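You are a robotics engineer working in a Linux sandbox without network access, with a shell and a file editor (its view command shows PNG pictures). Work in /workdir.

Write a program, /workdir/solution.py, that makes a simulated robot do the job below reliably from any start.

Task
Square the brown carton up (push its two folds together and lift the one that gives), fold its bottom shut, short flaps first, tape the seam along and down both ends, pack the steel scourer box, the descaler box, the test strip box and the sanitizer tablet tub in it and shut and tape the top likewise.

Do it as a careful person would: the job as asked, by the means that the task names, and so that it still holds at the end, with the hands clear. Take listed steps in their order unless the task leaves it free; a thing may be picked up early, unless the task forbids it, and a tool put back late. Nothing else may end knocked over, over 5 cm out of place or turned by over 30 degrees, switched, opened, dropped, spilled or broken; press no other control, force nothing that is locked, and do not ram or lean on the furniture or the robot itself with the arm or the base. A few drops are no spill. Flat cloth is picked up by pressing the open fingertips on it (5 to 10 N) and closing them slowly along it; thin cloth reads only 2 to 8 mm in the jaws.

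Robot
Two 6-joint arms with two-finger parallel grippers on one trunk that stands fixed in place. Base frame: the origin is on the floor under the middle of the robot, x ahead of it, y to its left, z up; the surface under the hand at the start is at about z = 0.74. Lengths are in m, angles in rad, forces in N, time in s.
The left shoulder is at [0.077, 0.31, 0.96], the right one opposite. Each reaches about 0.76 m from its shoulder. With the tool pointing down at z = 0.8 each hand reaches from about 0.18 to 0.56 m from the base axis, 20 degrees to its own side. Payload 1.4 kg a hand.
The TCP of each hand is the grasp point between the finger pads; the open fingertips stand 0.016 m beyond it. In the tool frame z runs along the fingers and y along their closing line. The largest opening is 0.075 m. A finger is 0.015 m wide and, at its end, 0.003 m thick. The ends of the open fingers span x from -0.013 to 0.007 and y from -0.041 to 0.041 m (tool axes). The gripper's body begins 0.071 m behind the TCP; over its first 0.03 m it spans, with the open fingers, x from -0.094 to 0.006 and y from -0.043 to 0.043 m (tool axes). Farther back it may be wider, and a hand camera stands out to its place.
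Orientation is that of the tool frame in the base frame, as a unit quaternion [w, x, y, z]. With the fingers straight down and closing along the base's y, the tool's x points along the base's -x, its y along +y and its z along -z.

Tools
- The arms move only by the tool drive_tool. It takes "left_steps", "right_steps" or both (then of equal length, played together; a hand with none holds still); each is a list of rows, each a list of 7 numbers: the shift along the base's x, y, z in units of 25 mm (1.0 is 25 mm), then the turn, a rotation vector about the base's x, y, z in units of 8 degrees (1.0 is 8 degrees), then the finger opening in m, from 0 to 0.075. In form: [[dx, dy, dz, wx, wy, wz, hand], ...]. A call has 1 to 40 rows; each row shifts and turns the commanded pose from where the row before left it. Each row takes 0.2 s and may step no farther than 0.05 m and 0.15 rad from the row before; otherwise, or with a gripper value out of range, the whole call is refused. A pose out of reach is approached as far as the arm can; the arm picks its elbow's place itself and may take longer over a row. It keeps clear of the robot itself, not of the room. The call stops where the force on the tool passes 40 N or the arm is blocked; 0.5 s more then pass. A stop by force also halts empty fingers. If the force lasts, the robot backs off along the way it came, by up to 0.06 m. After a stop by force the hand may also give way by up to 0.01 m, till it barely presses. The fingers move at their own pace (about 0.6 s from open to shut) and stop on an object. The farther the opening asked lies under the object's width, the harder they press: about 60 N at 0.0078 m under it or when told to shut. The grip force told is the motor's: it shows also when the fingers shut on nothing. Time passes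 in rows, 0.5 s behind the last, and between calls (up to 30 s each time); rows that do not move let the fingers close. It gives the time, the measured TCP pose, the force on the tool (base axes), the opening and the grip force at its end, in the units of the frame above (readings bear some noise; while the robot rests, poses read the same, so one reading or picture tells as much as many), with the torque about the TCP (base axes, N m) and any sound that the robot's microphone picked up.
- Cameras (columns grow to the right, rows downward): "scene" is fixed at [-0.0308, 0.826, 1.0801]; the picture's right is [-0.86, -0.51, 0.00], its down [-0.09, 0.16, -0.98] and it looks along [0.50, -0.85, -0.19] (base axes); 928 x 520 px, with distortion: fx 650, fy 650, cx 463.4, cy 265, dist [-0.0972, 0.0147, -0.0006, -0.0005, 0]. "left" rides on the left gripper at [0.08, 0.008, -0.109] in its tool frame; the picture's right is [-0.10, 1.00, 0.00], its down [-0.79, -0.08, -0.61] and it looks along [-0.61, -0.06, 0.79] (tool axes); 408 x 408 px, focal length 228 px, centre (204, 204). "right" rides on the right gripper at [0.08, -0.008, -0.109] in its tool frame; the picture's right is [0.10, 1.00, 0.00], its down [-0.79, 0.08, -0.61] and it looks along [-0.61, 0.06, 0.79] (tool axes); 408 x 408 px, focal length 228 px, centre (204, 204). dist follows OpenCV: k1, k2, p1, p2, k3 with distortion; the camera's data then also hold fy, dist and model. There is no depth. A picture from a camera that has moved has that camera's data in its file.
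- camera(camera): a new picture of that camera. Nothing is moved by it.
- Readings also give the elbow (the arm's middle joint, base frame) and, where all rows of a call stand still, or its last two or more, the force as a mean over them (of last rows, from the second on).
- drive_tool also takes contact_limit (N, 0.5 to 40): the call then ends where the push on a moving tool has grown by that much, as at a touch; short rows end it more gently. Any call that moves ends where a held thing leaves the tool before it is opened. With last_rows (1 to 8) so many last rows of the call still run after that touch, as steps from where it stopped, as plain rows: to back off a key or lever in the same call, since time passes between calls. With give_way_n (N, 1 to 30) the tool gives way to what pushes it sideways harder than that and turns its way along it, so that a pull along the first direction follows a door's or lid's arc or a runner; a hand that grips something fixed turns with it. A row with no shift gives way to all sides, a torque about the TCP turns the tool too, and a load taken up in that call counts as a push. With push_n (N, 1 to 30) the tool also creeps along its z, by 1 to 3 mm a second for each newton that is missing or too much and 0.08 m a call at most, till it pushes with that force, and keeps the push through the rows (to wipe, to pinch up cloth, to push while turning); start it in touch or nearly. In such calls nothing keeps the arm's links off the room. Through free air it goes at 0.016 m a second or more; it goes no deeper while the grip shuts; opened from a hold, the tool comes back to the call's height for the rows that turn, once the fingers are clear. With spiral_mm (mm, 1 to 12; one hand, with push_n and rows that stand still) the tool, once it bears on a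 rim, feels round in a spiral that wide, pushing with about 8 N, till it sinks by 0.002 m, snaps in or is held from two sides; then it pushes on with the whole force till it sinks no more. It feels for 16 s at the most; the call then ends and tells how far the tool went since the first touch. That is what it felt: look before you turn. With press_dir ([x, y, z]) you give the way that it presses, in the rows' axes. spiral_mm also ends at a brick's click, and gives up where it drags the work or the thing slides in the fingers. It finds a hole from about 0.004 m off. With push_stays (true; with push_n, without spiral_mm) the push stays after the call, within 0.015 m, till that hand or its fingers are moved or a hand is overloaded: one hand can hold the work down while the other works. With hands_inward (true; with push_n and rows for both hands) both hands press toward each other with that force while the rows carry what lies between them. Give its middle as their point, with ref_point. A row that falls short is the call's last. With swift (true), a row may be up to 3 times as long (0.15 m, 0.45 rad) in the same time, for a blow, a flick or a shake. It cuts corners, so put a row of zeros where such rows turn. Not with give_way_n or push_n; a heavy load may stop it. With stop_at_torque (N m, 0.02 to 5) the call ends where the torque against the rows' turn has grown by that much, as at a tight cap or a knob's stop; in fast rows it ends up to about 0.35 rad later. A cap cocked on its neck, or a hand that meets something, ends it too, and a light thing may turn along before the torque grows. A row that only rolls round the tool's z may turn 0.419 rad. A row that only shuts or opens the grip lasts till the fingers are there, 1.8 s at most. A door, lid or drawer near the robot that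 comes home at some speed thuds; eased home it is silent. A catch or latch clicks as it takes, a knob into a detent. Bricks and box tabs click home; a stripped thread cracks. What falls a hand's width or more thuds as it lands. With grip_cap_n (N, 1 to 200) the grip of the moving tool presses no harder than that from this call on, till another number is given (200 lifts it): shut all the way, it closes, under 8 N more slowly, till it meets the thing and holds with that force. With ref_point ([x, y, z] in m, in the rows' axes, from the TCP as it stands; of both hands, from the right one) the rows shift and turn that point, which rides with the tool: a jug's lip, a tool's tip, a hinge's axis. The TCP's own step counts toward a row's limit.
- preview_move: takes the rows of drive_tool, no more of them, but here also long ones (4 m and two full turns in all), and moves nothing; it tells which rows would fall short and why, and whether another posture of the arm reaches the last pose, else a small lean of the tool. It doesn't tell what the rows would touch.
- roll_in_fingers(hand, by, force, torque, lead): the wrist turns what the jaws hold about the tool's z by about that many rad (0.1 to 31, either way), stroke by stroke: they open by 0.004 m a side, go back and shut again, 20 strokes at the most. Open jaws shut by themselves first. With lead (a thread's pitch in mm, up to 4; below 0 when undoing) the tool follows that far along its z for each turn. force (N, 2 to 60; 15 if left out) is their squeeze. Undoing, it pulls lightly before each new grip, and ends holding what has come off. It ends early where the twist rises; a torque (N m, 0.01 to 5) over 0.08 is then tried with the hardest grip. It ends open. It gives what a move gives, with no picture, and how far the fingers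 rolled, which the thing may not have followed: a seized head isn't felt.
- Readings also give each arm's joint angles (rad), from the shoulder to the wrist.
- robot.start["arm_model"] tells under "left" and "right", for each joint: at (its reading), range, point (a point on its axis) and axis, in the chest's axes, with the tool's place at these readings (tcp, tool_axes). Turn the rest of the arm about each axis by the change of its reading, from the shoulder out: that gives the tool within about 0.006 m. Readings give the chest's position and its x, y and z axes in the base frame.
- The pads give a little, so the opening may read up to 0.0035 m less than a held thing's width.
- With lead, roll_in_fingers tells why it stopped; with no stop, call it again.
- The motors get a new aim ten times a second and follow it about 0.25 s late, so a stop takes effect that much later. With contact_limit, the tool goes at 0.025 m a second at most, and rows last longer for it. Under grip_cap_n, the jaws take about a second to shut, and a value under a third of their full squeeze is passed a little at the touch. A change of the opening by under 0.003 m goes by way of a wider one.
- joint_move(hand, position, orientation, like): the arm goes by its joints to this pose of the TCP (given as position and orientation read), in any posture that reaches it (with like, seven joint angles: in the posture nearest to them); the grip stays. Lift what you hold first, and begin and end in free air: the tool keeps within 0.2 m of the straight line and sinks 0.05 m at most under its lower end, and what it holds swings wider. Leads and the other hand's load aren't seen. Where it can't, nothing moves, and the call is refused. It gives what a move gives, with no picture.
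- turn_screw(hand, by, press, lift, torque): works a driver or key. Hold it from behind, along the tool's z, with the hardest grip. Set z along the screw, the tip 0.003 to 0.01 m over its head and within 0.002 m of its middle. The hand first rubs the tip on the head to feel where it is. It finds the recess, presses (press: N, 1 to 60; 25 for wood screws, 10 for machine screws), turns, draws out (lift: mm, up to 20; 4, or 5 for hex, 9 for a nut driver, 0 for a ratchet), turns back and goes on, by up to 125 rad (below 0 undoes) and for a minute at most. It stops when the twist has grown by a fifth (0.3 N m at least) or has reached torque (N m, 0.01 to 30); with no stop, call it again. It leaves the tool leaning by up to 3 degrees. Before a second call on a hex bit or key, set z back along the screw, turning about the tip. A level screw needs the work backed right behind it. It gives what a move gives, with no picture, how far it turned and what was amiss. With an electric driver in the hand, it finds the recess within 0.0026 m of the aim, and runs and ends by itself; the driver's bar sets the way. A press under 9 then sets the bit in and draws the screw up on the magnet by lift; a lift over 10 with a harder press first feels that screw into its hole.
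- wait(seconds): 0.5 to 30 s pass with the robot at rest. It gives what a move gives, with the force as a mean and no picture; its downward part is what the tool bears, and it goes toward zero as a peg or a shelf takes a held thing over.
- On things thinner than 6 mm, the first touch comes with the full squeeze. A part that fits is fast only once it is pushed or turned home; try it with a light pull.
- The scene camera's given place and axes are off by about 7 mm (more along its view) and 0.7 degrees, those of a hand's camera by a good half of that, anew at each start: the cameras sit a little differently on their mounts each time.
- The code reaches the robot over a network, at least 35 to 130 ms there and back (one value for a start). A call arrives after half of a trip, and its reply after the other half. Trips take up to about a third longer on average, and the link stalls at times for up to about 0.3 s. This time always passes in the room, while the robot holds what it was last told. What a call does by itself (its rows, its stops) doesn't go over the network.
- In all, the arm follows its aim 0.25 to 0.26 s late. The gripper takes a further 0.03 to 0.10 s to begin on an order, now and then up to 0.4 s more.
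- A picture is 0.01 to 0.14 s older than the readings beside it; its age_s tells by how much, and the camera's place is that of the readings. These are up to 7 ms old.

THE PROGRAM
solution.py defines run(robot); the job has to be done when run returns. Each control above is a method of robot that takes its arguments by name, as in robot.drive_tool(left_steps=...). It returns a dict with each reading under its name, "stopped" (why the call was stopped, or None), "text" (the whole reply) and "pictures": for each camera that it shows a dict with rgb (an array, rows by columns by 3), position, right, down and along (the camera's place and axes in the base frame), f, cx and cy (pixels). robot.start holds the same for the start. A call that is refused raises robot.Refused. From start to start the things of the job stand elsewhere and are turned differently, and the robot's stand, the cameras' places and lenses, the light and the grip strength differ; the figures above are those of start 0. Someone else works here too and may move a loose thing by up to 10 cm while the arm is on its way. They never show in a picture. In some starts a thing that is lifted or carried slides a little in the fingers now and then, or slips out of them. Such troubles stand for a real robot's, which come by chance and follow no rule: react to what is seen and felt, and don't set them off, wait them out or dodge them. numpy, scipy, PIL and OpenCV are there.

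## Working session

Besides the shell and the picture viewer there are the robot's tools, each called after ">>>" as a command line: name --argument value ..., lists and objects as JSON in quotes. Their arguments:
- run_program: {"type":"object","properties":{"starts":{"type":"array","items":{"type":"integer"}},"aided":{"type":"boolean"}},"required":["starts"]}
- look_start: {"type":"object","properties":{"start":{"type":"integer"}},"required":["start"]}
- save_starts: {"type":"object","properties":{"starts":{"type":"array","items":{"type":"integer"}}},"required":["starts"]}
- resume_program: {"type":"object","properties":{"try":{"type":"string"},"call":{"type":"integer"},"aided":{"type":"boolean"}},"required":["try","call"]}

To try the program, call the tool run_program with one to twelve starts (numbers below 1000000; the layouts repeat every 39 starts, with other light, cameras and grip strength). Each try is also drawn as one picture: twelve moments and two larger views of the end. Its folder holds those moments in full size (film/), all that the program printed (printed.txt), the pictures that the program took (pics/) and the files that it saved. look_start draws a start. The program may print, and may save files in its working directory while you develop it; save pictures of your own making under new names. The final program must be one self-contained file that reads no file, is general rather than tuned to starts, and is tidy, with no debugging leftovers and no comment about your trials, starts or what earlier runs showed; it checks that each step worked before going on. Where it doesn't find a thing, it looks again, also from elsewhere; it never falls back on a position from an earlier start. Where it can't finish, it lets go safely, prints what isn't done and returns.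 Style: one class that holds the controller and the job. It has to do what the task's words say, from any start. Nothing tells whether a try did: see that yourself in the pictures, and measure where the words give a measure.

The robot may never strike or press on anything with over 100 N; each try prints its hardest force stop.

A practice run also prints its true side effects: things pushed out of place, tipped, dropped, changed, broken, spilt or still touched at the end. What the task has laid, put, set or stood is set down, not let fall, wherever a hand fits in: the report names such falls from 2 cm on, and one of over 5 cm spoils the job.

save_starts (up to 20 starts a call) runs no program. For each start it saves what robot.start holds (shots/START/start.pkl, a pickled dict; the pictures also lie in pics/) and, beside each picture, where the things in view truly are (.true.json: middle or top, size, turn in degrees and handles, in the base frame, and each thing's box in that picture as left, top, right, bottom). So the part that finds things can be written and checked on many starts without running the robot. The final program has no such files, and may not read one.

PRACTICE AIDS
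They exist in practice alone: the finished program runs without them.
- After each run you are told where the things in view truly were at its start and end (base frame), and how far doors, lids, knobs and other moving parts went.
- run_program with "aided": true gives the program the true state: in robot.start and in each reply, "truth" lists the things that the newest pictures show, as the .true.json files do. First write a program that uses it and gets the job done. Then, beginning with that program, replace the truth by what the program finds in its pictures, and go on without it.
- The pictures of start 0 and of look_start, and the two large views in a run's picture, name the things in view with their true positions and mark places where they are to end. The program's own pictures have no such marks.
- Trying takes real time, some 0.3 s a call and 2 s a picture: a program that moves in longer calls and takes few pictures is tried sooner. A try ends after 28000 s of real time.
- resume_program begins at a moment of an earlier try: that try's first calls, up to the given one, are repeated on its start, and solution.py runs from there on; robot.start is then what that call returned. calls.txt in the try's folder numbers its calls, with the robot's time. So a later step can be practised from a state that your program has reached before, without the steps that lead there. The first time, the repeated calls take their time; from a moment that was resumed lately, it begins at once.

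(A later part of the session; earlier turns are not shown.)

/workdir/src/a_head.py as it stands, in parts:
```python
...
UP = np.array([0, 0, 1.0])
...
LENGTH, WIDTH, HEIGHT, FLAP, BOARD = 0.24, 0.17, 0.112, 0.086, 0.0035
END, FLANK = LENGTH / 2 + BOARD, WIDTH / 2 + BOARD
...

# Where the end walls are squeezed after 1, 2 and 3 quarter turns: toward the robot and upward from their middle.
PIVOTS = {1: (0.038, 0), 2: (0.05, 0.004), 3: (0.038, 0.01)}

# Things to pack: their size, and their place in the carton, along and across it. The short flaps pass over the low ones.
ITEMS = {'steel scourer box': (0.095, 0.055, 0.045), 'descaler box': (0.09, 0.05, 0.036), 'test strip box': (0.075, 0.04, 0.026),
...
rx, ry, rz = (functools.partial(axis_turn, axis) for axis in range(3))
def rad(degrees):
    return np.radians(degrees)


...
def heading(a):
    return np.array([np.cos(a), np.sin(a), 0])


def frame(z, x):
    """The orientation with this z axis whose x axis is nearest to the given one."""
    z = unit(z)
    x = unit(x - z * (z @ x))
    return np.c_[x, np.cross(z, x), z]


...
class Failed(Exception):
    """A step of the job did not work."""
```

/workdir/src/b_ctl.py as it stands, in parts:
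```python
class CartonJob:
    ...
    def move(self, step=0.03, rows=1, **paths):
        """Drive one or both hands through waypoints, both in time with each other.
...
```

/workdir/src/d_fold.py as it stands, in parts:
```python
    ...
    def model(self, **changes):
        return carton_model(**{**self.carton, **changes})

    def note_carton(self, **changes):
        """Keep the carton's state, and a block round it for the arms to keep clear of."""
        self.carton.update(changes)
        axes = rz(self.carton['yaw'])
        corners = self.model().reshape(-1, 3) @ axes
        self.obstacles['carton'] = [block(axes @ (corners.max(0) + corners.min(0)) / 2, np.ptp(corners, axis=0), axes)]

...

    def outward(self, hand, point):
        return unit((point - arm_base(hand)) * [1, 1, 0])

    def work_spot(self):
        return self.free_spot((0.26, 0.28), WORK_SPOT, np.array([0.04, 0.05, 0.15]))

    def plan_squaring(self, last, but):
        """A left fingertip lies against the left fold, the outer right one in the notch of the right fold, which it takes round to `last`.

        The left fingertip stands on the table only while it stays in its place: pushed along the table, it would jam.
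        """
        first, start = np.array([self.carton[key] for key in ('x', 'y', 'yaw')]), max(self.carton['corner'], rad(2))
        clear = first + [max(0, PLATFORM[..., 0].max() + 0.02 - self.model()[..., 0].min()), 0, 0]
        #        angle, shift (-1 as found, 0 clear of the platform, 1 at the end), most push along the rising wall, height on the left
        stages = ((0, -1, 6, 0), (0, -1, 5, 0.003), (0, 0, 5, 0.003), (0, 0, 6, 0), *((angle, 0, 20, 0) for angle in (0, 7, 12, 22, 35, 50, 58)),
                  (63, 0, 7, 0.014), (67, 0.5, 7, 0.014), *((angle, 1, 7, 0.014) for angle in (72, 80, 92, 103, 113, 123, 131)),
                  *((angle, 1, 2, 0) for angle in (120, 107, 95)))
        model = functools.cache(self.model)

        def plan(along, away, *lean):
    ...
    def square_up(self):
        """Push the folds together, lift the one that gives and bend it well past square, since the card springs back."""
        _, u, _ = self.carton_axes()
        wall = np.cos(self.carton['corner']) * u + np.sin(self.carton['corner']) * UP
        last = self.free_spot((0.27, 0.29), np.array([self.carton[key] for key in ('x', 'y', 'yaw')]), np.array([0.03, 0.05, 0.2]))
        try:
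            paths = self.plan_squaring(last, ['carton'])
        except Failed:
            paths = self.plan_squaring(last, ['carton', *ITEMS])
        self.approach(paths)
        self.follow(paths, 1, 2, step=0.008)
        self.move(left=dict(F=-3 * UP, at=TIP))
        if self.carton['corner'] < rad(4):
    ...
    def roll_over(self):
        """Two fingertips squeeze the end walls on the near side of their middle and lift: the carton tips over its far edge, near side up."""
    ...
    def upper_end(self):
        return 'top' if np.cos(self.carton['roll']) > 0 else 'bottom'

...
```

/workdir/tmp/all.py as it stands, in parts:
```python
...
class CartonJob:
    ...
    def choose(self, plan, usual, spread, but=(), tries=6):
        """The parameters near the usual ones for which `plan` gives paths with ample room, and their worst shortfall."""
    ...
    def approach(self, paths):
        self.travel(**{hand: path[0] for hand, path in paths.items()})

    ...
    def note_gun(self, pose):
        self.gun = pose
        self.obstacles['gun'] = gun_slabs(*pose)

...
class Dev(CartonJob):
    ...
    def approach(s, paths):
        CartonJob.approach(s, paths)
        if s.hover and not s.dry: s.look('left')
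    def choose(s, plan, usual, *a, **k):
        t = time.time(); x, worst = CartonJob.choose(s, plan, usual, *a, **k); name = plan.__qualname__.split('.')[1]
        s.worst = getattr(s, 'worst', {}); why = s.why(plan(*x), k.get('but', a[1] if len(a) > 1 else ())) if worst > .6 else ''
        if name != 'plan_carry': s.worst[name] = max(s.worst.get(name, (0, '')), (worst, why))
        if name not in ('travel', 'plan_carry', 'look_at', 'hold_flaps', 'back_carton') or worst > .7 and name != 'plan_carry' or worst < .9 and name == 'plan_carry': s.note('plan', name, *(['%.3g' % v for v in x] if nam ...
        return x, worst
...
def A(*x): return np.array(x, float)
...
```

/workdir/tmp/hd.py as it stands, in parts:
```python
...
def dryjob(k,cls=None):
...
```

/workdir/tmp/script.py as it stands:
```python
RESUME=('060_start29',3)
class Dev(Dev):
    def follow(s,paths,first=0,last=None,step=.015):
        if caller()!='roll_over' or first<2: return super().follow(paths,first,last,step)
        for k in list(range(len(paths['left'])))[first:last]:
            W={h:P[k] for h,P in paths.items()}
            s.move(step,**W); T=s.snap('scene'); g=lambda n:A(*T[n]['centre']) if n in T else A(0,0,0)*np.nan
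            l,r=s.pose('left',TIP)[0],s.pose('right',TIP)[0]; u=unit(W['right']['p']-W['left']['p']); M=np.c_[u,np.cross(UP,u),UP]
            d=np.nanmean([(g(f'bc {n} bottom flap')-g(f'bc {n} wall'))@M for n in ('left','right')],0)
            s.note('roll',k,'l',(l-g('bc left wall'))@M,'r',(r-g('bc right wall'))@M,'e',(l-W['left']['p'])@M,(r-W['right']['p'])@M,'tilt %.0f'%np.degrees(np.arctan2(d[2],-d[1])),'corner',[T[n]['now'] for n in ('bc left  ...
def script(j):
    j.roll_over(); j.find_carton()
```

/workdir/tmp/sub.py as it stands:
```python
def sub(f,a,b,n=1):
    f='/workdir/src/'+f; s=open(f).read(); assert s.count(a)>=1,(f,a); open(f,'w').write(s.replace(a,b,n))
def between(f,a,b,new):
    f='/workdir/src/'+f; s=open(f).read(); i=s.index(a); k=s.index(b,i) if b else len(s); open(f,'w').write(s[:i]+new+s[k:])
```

```bash
cd /workdir && awk '/def roll_over/,/def upper_end/' tmp/d_fold_2020.py; sed -n 260,290p src/a_head.py; for s in 5 16 25 29 32; do echo "--$s"; grep -v heard runs/060_start$s/log.txt | awk '/== 3/,0' | cut -c1-170 | head -12; done
```

```text
    def roll_over(self):
        """Squeeze the end walls, lift the carton and turn its near side up: two left fingertips turn it, a right one is its bearing."""
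        middle, u, v = self.carton_axes()
        roll = self.carton['roll']
        first = np.array([*middle[:2], self.carton['yaw']])
        last = self.work_spot()
        low, high = middle[2], TABLE + 0.185
        down = self.model(roll=roll - np.pi / 2)[::3].mean((0, 1))[2]
        #        height, share of the way, turn, gap, squeeze
        stages = ((low + 0.06, 0, 0, 0.04, 0), (low, 0, 0, 0.02, 0), (low, 0, 0, 0, 0), (low, 0, 0, 0, 8), (low + 0.03, 0, 0, 0, 8),
                  (high - 0.015, 0.1, 15, 0, 8), (high, 0.5, 45, 0, 8), (high - 0.005, 1, 75, 0, 8), (down + 0.02, 1, 90, 0, 8),
                  (down, 1, 90, 0, 8), (down, 1, 90, 0, 0), (down, 1, 90, 0.025, 0), (down + 0.04, 1, 75, 0.05, 0))
        model = functools.cache(self.model)
        rise = 0.021 * (down < TABLE + 0.07)

        def plan(cone, start, *bearing):
            left, right = [], []
            for height, share, turned, gap, squeeze in stages:
                x, y, yaw = first + share * (last - first)
                u, v = heading(yaw), heading(yaw + np.pi / 2)
                p = [x, y, height] + rise * (np.sin(rad(turned)) * UP - np.cos(rad(turned)) * v)
                lean = np.sin(rad(start - turned)) * v - np.cos(rad(start - turned)) * UP
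                there = model(x=x, y=y, yaw=yaw, roll=roll - rad(turned))
                there = there + (height - there[::3].mean((0, 1))[2]) * UP * (squeeze > 0)
                left.append(dict(p=p - (END + gap) * u, R=frame(np.cos(rad(cone)) * u + np.sin(rad(cone)) * lean, lean), w=0.06 - rise / 2, at=TIP,
                                 F=squeeze * u, avoid=there))
                right.append(dict(p=p + (END + gap) * u, R=pointing(-u, *blend(bearing, turned / 90)), w=0, at=TIP, F=-squeeze * u, avoid=there))
            return dict(left=left, right=right)

        paths = self.planned(plan, [35, 50] + [35, -45, 0] * 2, [8, 25] + [15, 15, 30] * 2, but=['carton'])
        self.approach(paths)
        self.follow(paths, 1, 2)
        self.follow(paths, 2, 4, step=0.008)
        self.follow(paths, 4, 9, step=0.02)
        self.follow(paths, 9, 12, step=0.008)
        self.follow(paths, 12)
        self.note_carton(x=last[0], y=last[1], yaw=last[2], roll=roll - np.pi / 2)

    def upper_end(self):
    return [block(np.array([x, y, TABLE + size[2] / 2]), size, rz(yaw))]


def leaflet(x, y, yaw):
    """The leaning sheet, from the middle of its foot."""
    axes = rz(yaw) @ rx(rad(64))
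    return [block([x, y, TABLE] + 0.148 * axes[:, 1], (0.425, 0.296, 0.003), axes)]


def pointing(way, dip, swing=0, roll=0):
    """A tool along this level direction, dipped, swung about the vertical and rolled, all in degrees."""
    return rz(np.arctan2(way[1], way[0]) + rad(swing)) @ ry(rad(dip)) @ FLANGE @ rz(rad(roll))


def blend(ends, f):
    """Values between the first and the second half of `ends`."""
    first, last = np.reshape(ends, (2, -1))
    return first + f * (last - first)


PLATFORM = block([-0.04, 0, 0.7], [0.404, 0.88, 0.32])[None]

# How the right hand holds the gun: the point on the handle and the tool's orientation, in the gun's axes.
TO_CARRY = np.array([-0.07, -0.019, -0.005]), ry(rad(-25)) @ DOWN
TO_TAPE = np.array([-0.052, -0.019, -0.005]), ry(rad(-20)) @ DOWN @ rz(np.pi)


def project(view, points, eye=None):
    position, axes = eye or view['eye']
    q = (points - position) @ axes
    return q[..., :2] / np.maximum(q[..., 2:], 0.01) * view['f'] + [view['cx'], view['cy']]
--5
== 3 turning its bottom up
   79 plan roll_over 28.1 60.5 30.1 -43 12.7 28.2 -42.2 17.8 | 0.32 0.4s 
   84 roll 1 tip-wall l [-18, 3, -3] r [29, -1, -2] e l [-1, -3, -3] r [2, -2, -1] corner [92.3]
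   88 roll 2 tip-wall l [-3, 4, -4] r [8, 0, -2] e l [-4, -1, -3] r [4, -1, -1] corner [90.2]
   92 roll 3 tip-wall l [1, 5, -3] r [6, 1, 0] e l [0, 0, -2] r [2, -1, 1] corner [90.0]
   96 roll 4 tip-wall l [0, 7, 0] r [5, 2, 2] e l [-1, -2, -7] r [1, 3, 1] corner [88.0]
   100 roll 5 tip-wall l [0, 5, 0] r [7, 5, 0] e l [1, -5, -6] r [3, 3, 0] corner [88.3]
   104 roll 6 tip-wall l [0, 0, 0] r [9, 4, -10] e l [-2, -5, -10] r [3, 1, -3] corner [89.1]
   108 roll 7 tip-wall l [-4, -7, -1] r [4, 3, -7] e l [-5, 0, -13] r [-1, 1, -1] corner [96.1]
   112 roll 8 tip-wall l [-7, -7, 1] r [-13, 81, 12] e l [9, 10, 2] r [-26, -10, 8] corner [127.4]
   116 roll 9 tip-wall l [-8, -11, -1] r [-13, 82, -2] e l [11, 9, 8] r [-25, -8, 7] corner [128.7]
   120 roll 10 tip-wall l [-7, -9, 1] r [6, 87, 3] e l [4, 2, 3] r [-8, -2, 1] corner [112.3]
--16
== 3 turning its bottom up
   61 plan roll_over 24.9 39.1 30.8 -43.3 11.6 28.3 -42.3 18.6 | 0.08 0.3s 
   66 roll 1 tip-wall l [-30, -6, -5] r [15, -5, 1] e l [-5, -2, -4] r [-2, -3, 1] corner [91.9]
   70 roll 2 tip-wall l [-9, -3, 3] r [4, -4, -1] e l [-4, 2, 3] r [7, 1, -1] corner [90.9]
   74 roll 3 tip-wall l [-8, -4, 4] r [0, -4, -2] e l [-1, 2, 5] r [4, 2, -1] corner [90.8]
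   78 roll 4 tip-wall l [-6, -2, 9] r [1, -3, -1] e l [-2, -1, -8] r [1, 0, -1] corner [85.1]
   82 roll 5 tip-wall l [-5, 2, 10] r [4, 0, -1] e l [0, -3, -10] r [4, 4, -2] corner [82.9]
   86 roll 6 tip-wall l [-6, 3, 4] r [2, 1, -6] e l [-2, -7, -8] r [2, 1, -3] corner [86.6]
   90 roll 7 tip-wall l [-9, 3, 2] r [-2, 2, -10] e l [-5, -8, -10] r [-1, 2, -3] corner [92.9]
   94 roll 8 tip-wall l [-10, 0, 0] r [-2, 2, -8] e l [-4, -7, -12] r [0, -1, -2] corner [97.4]
   98 roll 9 tip-wall l [-8, 1, 1] r [-1, 2, -9] e l [-1, -2, 1] r [2, -2, -3] corner [93.1]
   102 roll 10 tip-wall l [-9, 1, 2] r [3, 4, -3] e l [-2, -1, 1] r [6, 0, -4] corner [91.0]
--25
== 3 turning its bottom up
   82 plan roll_over 26.2 40.1 31.5 -43.5 9.85 28.3 -42.2 19.1 | 0.18 0.3s 
   87 roll 1 tip-wall l [-31, -7, -6] r [15, -11, -2] e l [-4, -1, -5] r [-1, -4, -1] corner [92.1]
   91 roll 2 tip-wall l [-9, -4, 2] r [5, -6, -2] e l [-3, 3, 3] r [7, 2, -2] corner [91.0]
   95 roll 3 tip-wall l [-7, -4, 3] r [1, -6, -2] e l [-1, 3, 4] r [5, 3, 0] corner [90.5]
   99 roll 4 tip-wall l [-5, 0, 11] r [4, -1, 1] e l [0, 0, -1] r [5, 8, 3] corner [83.6]
   103 roll 5 tip-wall l [-8, 0, 9] r [2, -4, -2] e l [-2, -3, -7] r [5, 5, -1] corner [82.7]
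   107 roll 6 tip-wall l [-8, 6, 10] r [3, -1, -6] e l [-1, -7, -6] r [4, 3, -1] corner [82.4]
   111 roll 7 tip-wall l [-4, 23, 14] r [-12, -69, 39] e l [9, 3, 10] r [-20, -8, 1] corner [48.5]
   115 roll 8 tip-wall l [-5, 19, 12] r [-24, -75, 32] e l [10, 2, 5] r [-29, -8, 11] corner [45.7]
   119 roll 9 tip-wall l [-7, 24, 15] r [-29, -85, 14] e l [13, 3, 14] r [-32, -10, 13] corner [44.7]
   123 roll 10 tip-wall l [-11, 13, 5] r [-3, -75, 1] e l [4, 1, 4] r [-8, -3, 0] corner [62.6]
--29
== 3 turning its bottom up
   86 plan roll_over 26.9 56.2 30 -43 13 28.2 -42.3 17.8 | 0.07 0.4s 
   91 roll 1 tip-wall l [-23, -3, -1] r [21, -6, -6] e l [0, -2, 0] r [1, -4, -5] corner [92.1]
   95 roll 2 tip-wall l [-8, -5, -9] r [3, -3, -4] e l [-3, -3, -9] r [3, 0, -3] corner [91.0]
   99 roll 3 tip-wall l [-3, -4, -8] r [0, -2, -2] e l [1, -2, -7] r [1, 1, -1] corner [90.6]
   103 roll 4 tip-wall l [-3, -3, -6] r [-1, 1, 1] e l [1, -6, -16] r [0, 4, 2] corner [87.3]
   107 roll 5 tip-wall l [-3, -6, -6] r [-1, 4, 0] e l [2, -6, -11] r [1, 4, -1] corner [90.3]
   111 roll 6 tip-wall l [-5, -13, -2] r [0, 4, -7] e l [-1, -1, -6] r [-1, -3, -6] corner [95.5]
   115 roll 7 tip-wall l [-10, -16, 5] r [-10, 35, 19] e l [7, 15, 6] r [-9, -6, 0] corner [118.9]
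   119 roll 8 tip-wall l [-12, -14, 6] r [-13, 75, 11] e l [9, 7, 8] r [-18, -6, 7] corner [125.8]
   123 roll 9 tip-wall l [-12, -16, 3] r [-12, 87, -6] e l [12, 8, 15] r [-26, -11, 7] corner [130.7]
   127 roll 10 tip-wall l [-14, -21, -4] r [6, 87, -14] e l [4, 3, 7] r [-7, -3, -2] corner [115.3]
--32
== 3 turning its bottom up
   74 plan roll_over 28.4 32.7 29.6 -43.5 23.8 26.8 -42.7 19 | 0.06 0.3s 
   79 roll 1 tip-wall l [-32, 8, -4] r [14, 3, 0] e l [-5, 2, -4] r [-2, 0, 0] corner [84.5]
   83 roll 2 tip-wall l [-14, 9, 4] r [-1, 0, -3] e l [0, 3, 4] r [8, 2, -5] corner [81.0]
   87 roll 3 tip-wall l [-12, 8, 6] r [-3, 0, -4] e l [1, 1, 5] r [7, 3, -4] corner [80.9]
   91 roll 4 tip-wall l [-8, 10, 10] r [-2, 1, -5] e l [-3, -2, -10] r [-1, 3, -1] corner [75.4]
   95 roll 5 tip-wall l [-7, 18, 7] r [-2, 2, -7] e l [1, -8, -10] r [0, 4, 0] corner [69.8]
   99 roll 6 tip-wall l [-10, 34, 15] r [2, -85, 38] e l [8, -3, 4] r [-17, -3, 0] corner [53.7]
   103 roll 7 tip-wall l [-15, 33, 46] r [-28, -110, 45] e l [15, 10, 8] r [-35, -11, 7] corner [59.0]
   107 roll 8 tip-wall l [-14, 26, 22] r [-27, -112, 31] e l [14, 7, 1] r [-35, -10, 10] corner [60.4]
   111 roll 9 tip-wall l [-15, 26, 15] r [-31, -115, 11] e l [17, 7, 14] r [-37, -12, 10] corner [60.2]
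   115 roll 10 tip-wall l [-28, 15, 5] r [-7, -105, 1] e l [5, 2, 4] r [-7, 0, 0] corner [65.7]
```

```bash
cd /workdir && ls runs/062_start29 runs/062_start29/pics | head -60; cat mont.py | head -20; cat tmp/da.sh; cat b.sh
```

```text
runs/062_start29:
calls.txt
film
film.png
log.txt
pics
printed.txt
solution.py
true_0116.pkl
view_0114.pkl
view_0115.pkl

runs/062_start29/pics:
110_scene.json
110_scene.png
117_scene.json
117_scene.png
119_scene.json
119_scene.png
121_scene.json
121_scene.png
123_scene.json
123_scene.png
125_scene.json
125_scene.png
127_scene.json
127_scene.png
129_scene.json
129_scene.png
131_scene.json
131_scene.png
133_scene.json
133_scene.png
135_scene.json
135_scene.png
137_scene.json
137_scene.png
139_left.json
139_left.png
140_right.json
140_right.png
141_scene.json
141_scene.png
import sys,glob
from PIL import Image, ImageDraw
# mont.py out scale cols files...
out,sc,cols=sys.argv[1],float(sys.argv[2]),int(sys.argv[3])
ims=[(f,Image.open(f).convert('RGB')) for f in sys.argv[4:]]
ims=[(f,(i.rotate(180) if i.size[0]==i.size[1] else i)) for f,i in ims]
H=int(max(i.size[1] for f,i in ims)*sc)
ims=[(f,i.resize((int(i.size[0]*sc),int(i.size[1]*sc)),Image.LANCZOS)) for f,i in ims]
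rows=[ims[k:k+cols] for k in range(0,len(ims),cols)]
W=Image.new('RGB',(max(sum(i.size[0] for f,i in r) for r in rows),sum(max(i.size[1] for f,i in r) for r in rows)))
y=0
for r in rows:
    x=0
    for f,i in r:
        W.paste(i,(x,y)); ImageDraw.Draw(W).text((x+3,y+3),f.split('/')[-1][:-4],fill=(255,255,0)); x+=i.size[0]
    y+=max(i.size[1] for f,i in r)
W.save(out)
#!/bin/bash
# da.sh first last [layouts]
a=$1; b=$2; shift 2; L=(${@:-$(seq 0 38 | grep -v '^12$')}); n=${#L[@]}
(timeout 570 python3 tmp/dryall.py $a $b ${L[@]:0:$((n/2))} > tmp/d0.txt 2>&1 &  timeout 570 python3 tmp/dryall.py $a $b ${L[@]:$((n/2))} > tmp/d1.txt 2>&1; wait); cat tmp/d0.txt tmp/d1.txt | cut -c1-230
#!/bin/bash
# ./b.sh <<E (RESUME=..., def script(j)) E  -> solution.py
cat > tmp/script.py; cat src/[a-z]_*.py tmp/script.py > solution.py; python3 -m py_compile solution.py
```

```bash
cd /workdir && cat src/c_see.py | sed -n 1,241p; cat tmp/dryall.py
```

```text
    # ------------------------------------------------------------------ cameras and calibration

    def look(self, hand):
        """A picture of a hand's camera, with its colours balanced on the grey gripper."""
        view = dict(self.robot.camera(camera=hand)['pictures'][hand], hand=hand, joints=self.read_joints(hand), open=self.opening[hand] == OPEN)
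        p, R, _ = forward(hand, view['joints'])
        view['mount'] = R.T @ (view['position'] - p), R.T @ np.c_[view['right'], view['down'], view['along']]
        other = 'left' if hand == 'right' else 'right'
        view['other arm'] = self.balls(other, self.read_joints(other)[None], [self.opening[other]])
        return self.placed(view)

    def placed(self, view):
        """The view with the camera's place in the room, and with a mask of what the robot itself hides."""
        grey = np.median(view['rgb'][310:400, 120:290], (0, 1)) + 1
        rgb = view['rgb'] / (grey / grey[1]) ** 0.6
        view['chroma'] = rgb @ np.exp(2j * np.pi / 3 * np.arange(3)) / (rgb.mean(2) + 25)
        view['eye'] = position, axes = self.eye(view)
        hand = np.int32(HAND_OUTLINE if view['hand'] == 'right' else HAND_OUTLINE * [-1, 1] + [407, 0])
        hidden = cv2.fillPoly(np.zeros(view['rgb'].shape[:2], np.uint8), [hand if view['open'] else cv2.convexHull(hand)], 1)
        (_, right, _), (front, left, top) = PLATFORM[0, [0, 7]]
        x, y, _ = np.moveaxis(on_plane(view, np.dstack(np.indices(hidden.shape)[::-1]), top), 2, 0)
        hidden[(x < front + 0.01) & (y > right) & (y < left)] = 1
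        (centres,), radii, _ = view['other arm']
        for pixel, radius, depth in zip(project(view, centres), radii, (centres - position) @ axes[:, 2]):
            if depth > 0.1:
                cv2.circle(hidden, np.int32(pixel).tolist(), int(view['f'] * radius / depth), 1, -1)
        view['hidden'] = cv2.dilate(hidden, np.ones((9, 9), np.uint8))
        return view

    def look_at(self, target, **angles):
        """Bring cameras to about this distance, dip, swing and roll, with the target in the free part of their pictures."""
        def plan(*x):
            return {hand: [dict(p=target, R=pointing(self.outward(hand, target), *lean) @ ry(rad(15)), w=OPEN, spare=0.04,
                                at=CAMERA + distance * ry(rad(-15))[:, 2])] for hand, (distance, *lean) in zip(angles, np.reshape(x, (-1, 4)))}

        paths = self.planned(plan, np.ravel([*angles.values()]), [0.04, 10, 12, 25] * len(angles))
        self.travel(**{hand: path[0] for hand, path in paths.items()})
        return [self.look(hand) for hand in angles]

    def mounted(self, view, errors):
        place, axes = view['mount']
        return place + axes @ errors[9:12], axes @ turn(errors[12:15])

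    def eye(self, view, errors=None):
        errors = self.errors[view['hand']] if errors is None else errors
        p, R = self.place(view['hand'], view['joints'], errors=errors)
        place, axes = self.mounted(view, errors)
        return p + R @ place, R @ axes

    def sight_flat(self, view, flat):
        """The camera's pose as the flat carton's outline gives it, if the carton lies at `flat`, with the weight of that."""
        position, axes = view['eye']
        pieces = flat_carton(*flat)

        def scene(x):
            return pieces, [(position + x[:3], turn(x[3:]) @ axes)]

        x, spread, in_view, matched = fit_outline([view], 'card', scene, np.zeros(6), np.repeat([0.012, 0.05], 3), (14, 8, 4, 3))
        if matched < max(35, 0.6 * in_view):
            return None
        spread = spread / 2 + np.diag(np.repeat([0.0007, 0.002], 3) ** 2)
        return view, flat, scene(x)[1][0], np.linalg.cholesky(np.linalg.inv(spread)).T

    def adjust(self, sightings, fingertips, flat):
        """Fit both arms' errors and the flat carton's pose to all sightings of it and of the fingertips."""
        leeway = np.r_[np.tile(np.r_[[0.012] * 3, [0.04] * 3, [0.03] * 3, 0.004, 0.004, 0.006, [0.007] * 3], 2), 0.1, 0.1, 0.3]
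        prior = np.r_[np.zeros(30), flat]

        def misfit(x):
            errors, parts = dict(zip(SIDE, x[:30].reshape(2, 15))), []
            for view, then, (position, axes), weight in sightings:
                back = rz(then[2] - x[32])
                p, R = self.eye(view, errors[view['hand']])
                p = back @ (p - [x[30], x[31], 0]) + [then[0], then[1], 0]
                parts.append(weight @ np.r_[p - position, turn_vector(back @ R @ axes.T)])
            for view, pixels in fingertips:
                points = TIP_POINTS * [1, -SIDE[view['hand']], 1]
                parts.append((project(view, points, self.mounted(view, errors[view['hand']])) - pixels).ravel() / 0.8)
            for hand, joints in self.first_joints.items():
                parts.append((self.place(hand, joints, errors=errors[hand])[0] - forward(hand, joints)[0]) / [0.004, 0.004, 0.003])
            return np.concatenate([*parts, (x - prior) / leeway])

        fit = least_squares(misfit, np.r_[self.errors['left'], self.errors['right'], flat], x_scale=leeway, loss='soft_l1', f_scale=2)
        self.errors = dict(zip(SIDE, fit.x[:30].reshape(2, 15)))
        return fit.x[30:], np.linalg.norm(fit.fun[:6 * len(sightings)].reshape(-1, 6), axis=1)

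    def calibrate(self, views, flat):
        """Find the arms' errors from these views of the flat carton, and tell where it lies."""
        fingertips = [(view, pixels) for view in views if (pixels := find_fingertips(view)) is not None]
        guesses = [search([view], 'card', flat_carton, flat, 0.06, 0.01, flat[2] + rad(np.arange(-12, 13, 4)))[1] for view in views]
        for _ in range(2):
            sightings = [sighting for sighting in map(self.sight_flat, views, guesses) if sighting]
            while True:
                if min(sum(view['hand'] == hand for view, *_ in sightings) for hand in SIDE) < 3:
                    raise Failed('the flat carton cannot be made out')
                flat, misfits = self.adjust(sightings, fingertips, flat)
                if misfits.max() < 9:
                    break
                del sightings[misfits.argmax()]
            views, guesses = [self.placed(view) for view in views], [flat] * len(views)
        return flat

    # ------------------------------------------------------------------ finding things

    def survey(self):
        """Calibrate both arms on the flat carton, and find the table's edge, the leaflet, the gun and the items."""
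        self.obstacles['unseen'] = [block([0.5, 0, TABLE], [1, 2, 0.12])]
        self.park(*SIDE)
        flat, views = WORK_SPOT, []
        for hand, angles in SURVEY.items():
            for angle in angles:
                views += self.look_at(np.r_[flat[:2], TABLE], **{hand: angle})
                if len(views) in (1, len(angles)):
                    _, flat = search(views, 'card', flat_carton, WORK_SPOT + 0.04, 0.24, 0.02, rad(np.arange(-135, -35, 6)))
            if hand == 'right':
                self.park(hand)
        x, y, yaw = self.calibrate(views, flat)
        self.note_carton(x=x, y=y, yaw=yaw, roll=-np.pi / 2, corner=rad(2), bottom=np.zeros(4), top=np.zeros(4))
        self.make_out_table(views)
        self.find_gun(np.array([x + 0.05, y - 0.27, 0]), views[:len(SURVEY['right'])])
        self.find_items(views)
        self.park('left')
        del self.obstacles['unseen']

    def make_out_table(self, views):
        """Find where the floor shows in front of the table, and the white leaflet behind the carton."""
        grid = np.stack(np.meshgrid(np.arange(0.15, 0.55, 0.005), np.arange(-0.35, 0.1, 0.01), [TABLE], indexing='ij'), -1)[:, :, 0]
        ending = np.zeros(len(grid) - 3)
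        for view in views:
            pixels, shown = in_sight(view, grid)
            floor = sample(tint(view, 'floor'), pixels) > 0.6
            ending += (floor[:-3] & ~floor[3:] & shown[:-3] & shown[3:]).sum(1)
            card = view['rgb'][(tint(view, 'card') > 0.6) & (view['hidden'] == 0)]
            view['paper'] = np.clip((view['rgb'].min(2) / np.median(card.mean(1)) - 1.2) / 0.35, 0, 1.2) if len(card) else 0.0 * view['hidden']
        self.edge = grid[ending.argmax() + 2, 0, 0] if ending.max() > 20 else PLATFORM[..., 0].max()
        _, guess = search(views, 'paper', leaflet, np.array([0.68, self.carton['y']]), 0.15, 0.015, rad(np.arange(-115, -64, 5)))
        self.obstacles['leaflet'] = leaflet(*fit_shape(views, 'paper', leaflet, guess, (0.02, 0.02, 0.1))[0])

    def make_out_gun(self, views, near):
        """Note the gun if these views show it about there; tells whether they do."""
        _, guess = search(views, 'gun', gun_reds, near, 0.14, 0.01, near[2] + rad(np.arange(-36, 37, 6)))
        pose, matched, share = fit_shape(views, 'gun', gun_reds, guess, (0.02, 0.02, 0.2))
        found = matched >= 40 and share > 0.5 and any(in_sight(view, gun_reds(*pose)[1])[1].mean() > 0.3 for view in views)
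        if found:
            self.note_gun(pose)
        return found

    def find_gun(self, near, views=()):
        """Find the gun about there, from more and more places if need be."""
        if views and self.make_out_gun(views, near):
            return
        for angle, turned in (((0.36, 65, 0, -70), 0), ((0.36, 65, 0, 70), 70), ((0.42, 50, 0, 0), -70)):
            with contextlib.suppress(Failed):
                views = self.look_at(np.r_[near[:2], TABLE], right=angle)
                if self.make_out_gun(views, near) or self.make_out_gun(views, near + [0, 0, rad(turned)]):
                    return
        raise Failed('the tape gun cannot be found')

    def make_out_item(self, views, name, beyond=0):
        """Note the item where these views show it best, if that is `beyond` its noted place; tells whether they show it."""
        length, width, height = ITEMS[name]
        noted, finds = self.items.get(name), []
        lying = [((length, width, height), 1)] + [((length, height, width), 0.7)] * (length > width and noted is not None)
        for view in views:
            _, _, stats, centroids = cv2.connectedComponentsWithStats(np.uint8(tint(view, name) > 0.5) * (1 - view['hidden']))
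            for area, p in zip(stats[1:, 4], on_plane(view, centroids[1:], TABLE + 0.7 * height)):
                pixel, moved = np.linalg.norm(p - view['eye'][0]) / view['f'], np.linalg.norm((p - noted[0])[:2]) if noted else np.inf
                if not (0.25 < area * pixel ** 2 / (length * width) < 4 and pixel < 0.003 and 0.1 < p[0] < 0.9):
                    continue
                if gaps(p[None], gun_slabs(*self.gun)) < 0.03 or beyond and moved > 0.15:
                    continue
                for size, trust in lying:
                    shape = functools.partial(item_pieces, size)
                    _, guess = search([view], name, shape, p, 0.03, 0.005, rad(np.arange(0, 180 if length > width else 1, 15)))
                    pose, matched, share = fit_shape([view], name, shape, guess, (0.02, 0.02, 0.3), (5, 3, 2))
                    whole = in_sight(view, shape(*pose)[0])[1].mean()
                    if matched >= 8 and share > 0.65 and whole > (0.45 if moved < 0.04 else 0.8):
                        finds.append((trust * whole * share ** 2 / pixel / (1 + (moved > 0.15)), pose, size))
        if finds:
            _, (x, y, yaw), size = max(finds, key=lambda find: find[0])
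            if not beyond or np.linalg.norm(noted[0][:2] - [x, y]) > beyond:
                self.note_item(name, np.array([x, y, TABLE]), yaw, size)
        return bool(finds)

    def find_items(self, views=()):
        """Find the items that are still to be packed, from more and more places if need be."""
        missing = [name for name in self.unpacked if not self.make_out_item(views, name)]
        beside = self.carton_axes()[0][1] + 0.28
        for hand, x, y, angle in (('left', 0.54, beside, (0.36, 60, 0, -70)), ('left', 0.28, beside, (0.33, 75, -10, 0)),
                                  ('left', 0.45, beside + 0.1, (0.42, 65, 0, 40)), ('right', 0.45, beside - 0.3, (0.42, 60, 0, 0))):
            if missing:
                with contextlib.suppress(Failed):
                    views = self.look_at(np.array([x, y, TABLE]), **{hand: angle})
                    missing = [name for name in missing if not self.make_out_item(views, name)]
        if missing:
            raise Failed(f'the {missing[0]} cannot be found')

    def make_out_carton(self, views, otherwise):
        """Note the carton's pose and folds as these views show them; tells whether they do.

        `otherwise` holds the ways in which it may differ from what is believed of it.
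        """
        finds = []
        for changes in ({}, *otherwise):
            state = {**self.carton, **changes}
            for extent, grid, swing in ((0.12, 0.015, 35), (0.03, 0.0075, 14)):
                score, (state['x'], state['y'], state['yaw']) = search(
                    views, 'card', lambda x, y, yaw: carton_model(**dict(state, x=x, y=y, yaw=yaw)),
                    np.array([state['x'], state['y']]), extent, grid, state['yaw'] + rad(np.arange(-swing, swing + 1, 7)))
            finds.append((score, state))
        _, state = max(finds, key=lambda find: find[0])
        standing, end = abs(np.cos(state['roll'])) > 0.5, 'top' if np.cos(state['roll']) > 0 else 'bottom'

        def shape(x, y, yaw, corner, *folds):
            return carton_model(**dict(state, x=x, y=y, yaw=yaw, corner=corner, **{end: folds}))

        x = np.r_[state['x'], state['y'], state['yaw'], state['corner'], state[end]]
        leeway = np.r_[0.02, 0.02, 0.2, 0.04 if self.squared else 0.2, np.full(4, 0.03)]
        x, *_ = fit_shape(views, 'card', shape, x, leeway, (10, 5))
        for k in range(4, 8 if standing else 4):
            tries = [np.r_[x[:k], angle, x[k + 1:]] for angle in (x[k], *rad(np.arange(0, 91, 10)))]
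            scores = [contrast(views, 'card', shape(*y), np.zeros((1, 3)), 0.007)[0] + 3 * (y is tries[0]) for y in tries]
            x = tries[np.argmax(scores)]
        x, matched, share = fit_shape(views, 'card', shape, x, leeway, (5, 3))
        self.info = matched, round(share, 2)
        if matched < 50 or share < 0.5:
            return False
        self.note_carton(**dict(state, x=x[0], y=x[1], yaw=x[2], corner=x[3], **{end: x[4:]}))
        return True

    def find_carton(self, *otherwise):
        """Look at the carton with each free hand, and at what else shows."""
        hands = [hand for hand in SIDE if not len(self.held[hand])]
        for angles in END_VIEWS:
            views = self.look_at(self.model().mean((0, 1)), **{hand: angles[hand] for hand in hands})
            if self.make_out_carton(views, otherwise):
                for name in self.unpacked:
                    self.make_out_item(views, name, beyond=0.03)
                return views
        raise Failed('the carton cannot be made out')
exec(open('/workdir/tmp/hd.py').read())
# dryall.py first last layouts...
first,last=map(int,sys.argv[1:3]); ks=list(map(int,sys.argv[3:]))
if len(ks)==1: LOG=sys.stdout
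class D(Dev):
    def attempt(s,step,*a): step(*a); return True
    def draw_nearer(s,name):
        Dev.draw_nearer(s,name); print('(draw',name[:4],end=') ')
        p,yaw,sz=s.items[name]; o=s.outward('left',p); rel=(yaw-np.arctan2(o[1],o[0])+np.pi/2)%np.pi-np.pi/2; s.note_item(name,p-.03*o,yaw-np.sign(rel)*rad(35),sz)
for k in ks:
    j=dryjob(k,D); t=time.time(); j.worst={}; print(k,end=' ')
    try:
        if first>2:
            j.chain(1,2); j.squared=True; x,y,yaw=j.work_spot(); j.note_carton(x=x,y=y,yaw=yaw,corner=np.pi/2,roll=-np.pi if first<7 else -2*np.pi,bottom=pairs(0,0) if first<5 else pairs(90,90))
            if first==6: j.note_carton(roll=-np.pi)
            if first>7: j.unpacked=[]; [j.obstacles.pop(n) for n in ITEMS]
        j.chain(first,last); out='ok'
    except Failed as e: out=f'FAIL {j.stage}: {e} '+str([f.name for f in traceback.extract_tb(e.__traceback__)][2:])
    print(out,'spot',mm([j.carton['x'],j.carton['y']]),dg(j.carton['yaw']),'%.0fs sim %.0f'%(time.time()-t,j.robot.t),*[f'| {n} {w:.1f} {y}' for n,(w,y) in j.worst.items() if w>.7],flush=True)
```

```bash
cd /workdir && cat > tmp/e1.py <<'E'
exec(open('tmp/sub.py').read())
old = open('tmp/d_fold_2020.py').read()
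driven = old[old.index('    def roll_over(self):'):old.index('    def upper_end(self):')]
new = '''    def stand_up(self):
        """The left hand takes the lying carton by the upper one of its near flaps, and tips it over its far edge."""
        roll, first, last = self.carton['roll'], self.carton_pose(), self.work_spot()
        #        share of the way, tilt, lift, gap
        stages = ((0, 0, 0, 0.055), (0, 0, 0, 0), (0.05, 12, 0, 0), (0.2, 25, 0, 0), (0.4, 40, 0.003, 0), (0.6, 55, 0.005, 0), (0.8, 70, 0.005, 0),
                  (1, 83, 0.005, 0), (1, 90, 0.003, 0), (1, 90, 0, 0), (1, 90, 0, 0.06))
        models = [self.model(x=x, y=y, yaw=yaw, roll=roll - rad(tilt)) + lift * UP
                  for share, tilt, lift, _ in stages for x, y, yaw in [first + share * (last - first)]]

        def plan(flip, along, swing, bend):
            path = []
            for (share, tilt, _, gap), there in zip(stages, models):
                axes = rz(first[2] + share * (last - first)[2]) @ rx(-rad(tilt))
                hinge = there[::3].mean((0, 1)) + axes @ [along, -HEIGHT / 2, FLANK - BOARD / 2]
                flap = axes @ rx(-rad(bend) * (1 - tilt / 90))
                R = frame(flap @ heading(rad(90 - swing)), flip * flap @ heading(-rad(swing)))
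                path.append(dict(p=hinge - (FLAP - 0.016) * flap[:, 1] - gap * R[:, 2], R=R, w=0.065, avoid=there))
            return dict(left=path)

        plans = [functools.partial(plan, flip) for flip in (1, -1)]
        finds = [self.choose(plan, [0, 25, 5], [0.02, 12, 8], but=['carton']) for plan in plans]
        k = np.argmin([worst for _, worst in finds])
        if finds[k][1] > 1:
            raise Failed('there is no room for the arms')
        paths = plans[k](*finds[k][0])
        for to in paths['left'][2:-1]:
            to['w'] = 0
        self.approach(paths)
        self.follow(paths, 1, 2)
        self.move(rows=4, left=dict(w=0))
        self.follow(paths, 2, 9, step=0.02)
        self.follow(paths, 9, 10, step=0.006)
        self.move(rows=3, left=dict(w=0.05))
        self.follow(paths, 10)
        self.note_carton(x=last[0], y=last[1], yaw=last[2], roll=roll - np.pi / 2)

'''
between('src/d_fold.py', '    def roll_over(self):', '    def upper_end(self):', new + driven)
sub('src/d_fold.py', '''    def outward(self''', '''    def carton_pose(self):
        return np.array([self.carton[key] for key in ('x', 'y', 'yaw')])

    def outward(self''')
s = open('src/d_fold.py').read()
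s = s.replace("first, start = np.array([self.carton[key] for key in ('x', 'y', 'yaw')]), max", "first, start = self.carton_pose(), max").replace("(0.27, 0.29), np.array([self.carton[key] for key in ('x', 'y', 'yaw')]),", "(0.27, 0.29), self.carton_pose(),")
open('src/d_fold.py', 'w').write(s)
between('src/a_head.py', '# Where the end walls are squeezed', '# Things to pack', '')
E
cat tmp/sub.py; python3 tmp/e1.py; grep -n "def upper_end" src/d_fold.py; cat tmp/hd.py | head -60
```

```text
def sub(f,a,b,n=1):
    f='/workdir/src/'+f; s=open(f).read(); assert s.count(a)>=1,(f,a); open(f,'w').write(s.replace(a,b,n))
def between(f,a,b,new):
    f='/workdir/src/'+f; s=open(f).read(); i=s.index(a); k=s.index(b,i) if b else len(s); open(f,'w').write(s[:i]+new+s[k:])
152:    def upper_end(self):
import os; os.environ["OPENBLAS_NUM_THREADS"]="1"
import sys,glob
RESUME=None; OFFLINE=True
exec(compile(''.join(open(f).read() for f in sorted(glob.glob('/workdir/src/[a-z]_*.py'))),'/workdir/tmp/all.py','exec')); open('/workdir/tmp/all.py','w').write(''.join(open(f).read() for f in sorted(glob.glob('/workdir/src/[a-z]_*.py'))))
class R0: start=pickle.load(open('/workdir/shots/8/start.pkl','rb'))
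L=pickle.load(open('/workdir/tmp/lay.pkl','rb'))
def parked(j):
    for h in SIDE: j.aim[h]=rad([25*SIDE[h],0,78,72,0,0])
def gripped():
    f=sys._getframe()
    while f:
        if f.f_code.co_name=='take_gun': return .022
        if 'size' in f.f_locals and f.f_code.co_name=='carry_item': return f.f_locals['size'][1]
        f=f.f_back
    return 0.
class Fake:
    Refused=RuntimeError; time=0
    def __init__(s,k=8): s.start=pickle.load(open(f'/workdir/shots/{k}/start.pkl','rb'))
    def state(s):
        o=dict(s.start,stopped=None,text='t:',t=s.time); J=s.J
        for h,sd in SIDE.items():
            a=J.aim[h]; g=-sd; o[h+'_joint angles']=[g*a[0],a[1],0,a[2],a[3],np.pi/2-g*a[4],g*a[5]]; o[h+'_width']=max(J.opening[h],gripped())
        return o
    def drive_tool(s,**k): s.time+=.6+.2*max(len(v) for n,v in k.items() if 'steps' in n); return s.state()
    def wait(s,seconds): s.time+=seconds; return s.state()
    def joint_move(s,**k): return s.state()
    def camera(s,camera): return s.start
def dryjob(k,cls=None):
    r=Fake(k); j=r.J=(cls or Dev)(Spy(r,0)); j.dry=True; T=L[k]; parked(j); j.reply=r.state()
    for h in SIDE: j.command[h]=forward(h,j.aim[h])[:2]
    x,y=T['m'][:2]; j.note_carton(x=x,y=y,yaw=rad(T['yaw']),roll=-np.pi/2,corner=rad(2),bottom=np.zeros(4),top=np.zeros(4))
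    for n in ITEMS: j.note_item(n,A(*T[n]['centre'][:2],TABLE),rad(T[n]['yaw']),ITEMS[n])
    g=T.get('red tape gun',{}); j.note_gun(A(*g['centre'][:2],rad(g['yaw'])) if 'centre' in g else A(x+.04,y-.28,0))
    t=T.get('blue tea towel',{}); j.edge=max(.162,t['centre'][0]-.192 if 'centre' in t else x-.2); j.obstacles['leaflet']=leaflet(max(x+.25,.575),y-.03,-np.pi/2)
    return jTraceback (most recent call last):
  File "/workdir/tmp/e1.py", line 41, in <module>
    between('src/d_fold.py', '    def roll_over(self):', '    def upper_end(self):', new + driven)
    ~~~~~~~^^^^^^^^^^^^^^^^^^^^^^^^^^^^^^^^^^^^^^^^^^^^^^^^^^^^^^^^^^^^^^^^^^^^^^^^^^^^^^^^^^^^^^^
  File "<string>", line 4, in between
FileNotFoundError: [Errno 2] No such file or directory: '/workdir/src/src/d_fold.py'
```

```bash
cd /workdir && sed -i "s#between('src/#between('#; s#sub('src/#sub('#" tmp/e1.py && python3 tmp/e1.py && cat > tmp/t5.py <<'E'
exec(open('/workdir/tmp/hd.py').read())
LOG=sys.stdout
for x,y,yaw in ((.39,-.2,-65),(.39,-.2,-75),(.39,-.2,-90),(.39,-.2,-110),(.45,-.25,-75),(.45,-.25,-95),(.475,-.236,-126),(.35,-.15,-90),(.45,-.1,-80),(.42,-.3,-70)):
    j=dryjob(8); j.squared=True; j.note_carton(x=x,y=y,yaw=rad(yaw),corner=np.pi/2); j.note_gun(A(.38,-.6,.7)); print(x,y,yaw)
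    try: j.stand_up()
    except Failed as e: print('FAIL',e)
E
python3 tmp/t5.py | cut -c1-150
```

```text
0.39 -0.2 -65Traceback (most recent call last):
  File "/workdir/tmp/t5.py", line 5, in <module>
    try: j.stand_up()
         ~~~~~~~~~~^^
  File "/workdir/tmp/all.py", line 1081, in stand_up
    roll, first, last = self.carton['roll'], self.carton_pose(), self.work_spot()
                                                                 ~~~~~~~~~~~~~~^^
  File "/workdir/tmp/all.py", line 979, in work_spot
    return self.free_spot((0.26, 0.28), WORK_SPOT, np.array([0.04, 0.05, 0.15]))
           ~~~~~~~~~~~~~~^^^^^^^^^^^^^^^^^^^^^^^^^^^^^^^^^^^^^^^^^^^^^^^^^^^^^^^
  File "/workdir/tmp/all.py", line 685, in free_spot
    home = gun_slabs(*self.gun_home)
TypeError: __main__.gun_slabs() argument after * must be an iterable, not NoneType
```

```bash
cd /workdir && sed -i 's/j.squared=True;/j.squared=True; j.gun_home=j.gun;/' tmp/t5.py; python3 tmp/t5.py | cut -c1-150; cat src/e_tape.py
```

```text
0.39 -0.2 -65

    # ------------------------------------------------------------------ the tape gun

    def park(self, *hands):
        self.travel(**{hand: dict(q=rad([25 * SIDE[hand], 0, 78, 72, 0, 0])) for hand in hands})

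    def note_gun(self, pose):
        self.gun = pose
        self.obstacles['gun'] = gun_slabs(*pose)

    def over_gun(self, grasp, pose, back):
        (point, R), (x, y, yaw) = grasp, pose
        return dict(p=[x, y, TABLE + GUN_HEIGHT] + rz(yaw) @ (point - back * R[:, 2]), R=rz(yaw) @ R)

    def take_gun(self, grasp):
        for _ in range(3):
            believed = self.gun
            self.travel(right=dict(self.over_gun(grasp, believed, 0.07), w=OPEN))
            self.find_gun(believed, [self.look('right')])
            if np.linalg.norm(self.aimed('right')[0] - self.over_gun(grasp, self.gun, 0.07)['p']) < 0.02 and abs(self.gun[2] - believed[2]) < 0.15:
                break
        else:
            raise Failed('the tape gun is not where it was')
        self.move(0.015, right=[dict(self.over_gun(grasp, self.gun, back), w=0.06) for back in (0.05, 0)])
        self.settle('right', within=0.0015, tries=3)
        self.move(rows=3, right=dict(w=0))
        if abs(self.reply['right_width'] - HANDLE_WIDTH) > 0.004:
            self.move(rows=3, right=dict(w=0.06))
            raise Failed("the tape gun's handle is not in the fingers")
        point, R = self.grasp = grasp
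        self.payload['right'] = GUN_WEIGHT, R.T @ (GUN_MIDDLE - point)
        self.held['right'] = np.c_[(GUN_BALLS[:, :3] - point) @ R, GUN_BALLS[:, 3]]
        del self.obstacles['gun']
        self.move(0.01, right=dict(p=self.aimed('right')[0] + 0.05 * UP))

    def put_gun(self, pose):
        down = self.over_gun(self.grasp, pose, 0)
        self.travel(right=dict(down, p=down['p'] + 0.05 * UP))
        self.move(0.008, right=dict(down, p=down['p'] - 0.002 * UP))
        self.payload['right'], self.held['right'] = (0.0, np.zeros(3)), np.zeros((0, 4))
        self.move(rows=3, right={})
        self.move(rows=3, right=dict(w=0.06))
        self.note_gun(pose)
        self.move(0.02, right=self.over_gun(self.grasp, pose, 0.08))

    def stand_gun(self):
        """Lay the gun aside, turned so that the hand can take it for taping."""
        middle, u, _ = self.carton_axes()
        place = np.array([max(0.38, self.edge + 0.1), min(-0.575, middle[1] + 0.205 * u[1] - 0.145), 0])
        x, y, _ = self.outward('right', place)
        self.gun_stand = place + [0, 0, np.arctan2(y, x) + rad(82)]
        self.take_gun(TO_CARRY)
        self.gun_home = self.gun
        self.put_gun(self.gun_stand)

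    def seam(self):
        """The middle of the shut flaps' upper face, and the direction along the seam to the left."""
        middle, u, _ = self.carton_axes()
        return middle + (HEIGHT + BOARD) / 2 * UP, -u

    def rolling(self, along, height, push=(0, 0), steep=82):
        """The waypoint that has the gun's roller there, measured from the seam's middle, pushing along the seam and down."""
        top, way = self.seam()
        point, R = self.grasp
        c, s = np.cos(rad(steep)), np.sin(rad(steep))
        gun = np.c_[-c * way - s * UP, c * UP - s * way, np.cross(UP, way)]
        return dict(p=top + along * way + height * UP, R=gun @ R, at=R.T @ (ROLLER - point), F=push[0] * way - push[1] * UP)

    def hold_flaps(self):
        """Two left fingertips press the long flaps shut near their left end."""
        top, way = self.seam()
        end = self.upper_end()
        #        height, push, flap angle, opening
        stages = ((0.075, 0, 53, 0.066), (0.043, 0, 56, 0.066), (0.026, 6, 69, 0.05), (0.012, 8, 81, 0.042), (-0.001, 9, 91, 0.04))
        models = [self.model(**{end: pairs(angle, 90)}) for _, _, angle, _ in stages]

        def plan(dip, swing):
            return dict(left=[dict(p=top + 0.09 * way + height * UP, R=pointing(-way, dip, swing), w=opening, at=TIP, F=-push * UP, way=-UP, avoid=there)
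                              for (height, push, _, opening), there in zip(stages, models)])

        paths = self.planned(plan, [45, 0], [4, 5], but=['carton'])
        self.approach(paths)
        self.follow(paths, 1, 2)
        if not self.push(paths, 2, within=0.004):
            raise Failed('the long flaps do not go down')
        self.note_carton(**{end: pairs(90, 90)})

    def back_carton(self):
        """One left fingertip on the top and one on the left wall keep the carton from sliding and from rearing."""
        top, way = self.seam()
        there = self.model()
        wall_tip = TIP + [0, OPEN / 2, 0]

        def plan(swing, tilt):
            R = turn(rad(tilt) * way) @ pointing(-way, 73, swing, -90)
            corner = top + END * way - OPEN * abs(R[2, 1]) * UP
            return dict(left=[dict(p=corner + gap * way + lift * UP, R=R, w=OPEN, at=wall_tip, avoid=there)
                              for gap, lift in ((0.015, 0.055), (0.015, 0.004), (0, 0))])

        paths = self.planned(plan, [0, 0], [5, 15], but=['carton'])
        self.approach(paths)
        self.follow(paths, 1, step=0.008)
        self.move(left=dict(F=-5 * UP, at=TIP - [0, OPEN / 2, 0]))

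    def lift_left(self):
        self.move(left=dict(F=np.zeros(3)))
        self.move(0.02, left=dict(p=self.aimed('left')[0] + 0.02 * self.seam()[1] + 0.05 * UP))

    def tape_seam(self):
        """Roll tape from the right end of the seam to beyond its middle, and tear it off."""
        r = ROLLER_RADIUS
        self.travel(right=self.rolling(-0.115, 0.05))
        self.move(0.008, right=[self.rolling(-0.115, r), self.rolling(-0.115, r, (0, 7.5))])
        for along in (-0.08, -0.035, 0.015):
            self.move(0.006, right=self.rolling(along, r, (0.5, 7.5)))
        self.move(0.01, right=[self.rolling(0.015, r), self.rolling(0.01, 0.04)])
        self.move(0.02, right=self.rolling(-0.08, 0.07))

    def tape_end(self):
        """Roll tape up the right wall, round its edge and on to the seam, and tear it off."""
        r, way = ROLLER_RADIUS, self.seam()[1]
        self.travel(right=self.rolling(-END - r - 0.03, -0.065))
        self.move(0.008, right=self.rolling(-END - r, -0.065))
        #        along the seam, height, push along the seam and down
        stages = ((-END - r, -0.065, 7, 0), (-END - r, -0.035, 7, 0), (-END - r, -0.001, 7, 0), (-END - r + 0.004, 0.011, 3, 0),
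                  (-END + 0.004, r, 0.5, 1), (-END + 0.008, r, 0.5, 7.5), (-END + 0.05, r, 0.5, 7.5), (-END + 0.05, r, 0, 0))
        for along, height, *push in stages:
            self.move(0.006, right=self.rolling(along, height, push), left=dict(F=-0.9 * push[0] * way - 5 * UP, at=TIP))
        self.move(0.015, right=[self.rolling(-END + 0.04, 0.05), self.rolling(-END - 0.04, 0.07)])Traceback (most recent call last):
  File "/workdir/tmp/t5.py", line 5, in <module>
    try: j.stand_up()
         ~~~~~~~~~~^^
  File "/workdir/tmp/all.py", line 1099, in stand_up
    finds = [self.choose(plan, [0, 25, 5], [0.02, 12, 8], but=['carton']) for plan in plans]
             ~~~~~~~~~~~^^^^^^^^^^^^^^^^^^^^^^^^^^^^^^^^^^^^^^^^^^^^^^^^^
  File "/workdir/tmp/all.py", line 1651, in choose
    t = time.time(); x, worst = CartonJob.choose(s, plan, usual, *a, **k); name = plan.__qualname__.split('.')[1]
                                                                                  ^^^^^^^^^^^^^^^^^
AttributeError: 'functools.partial' object has no attribute '__qualname__'
```

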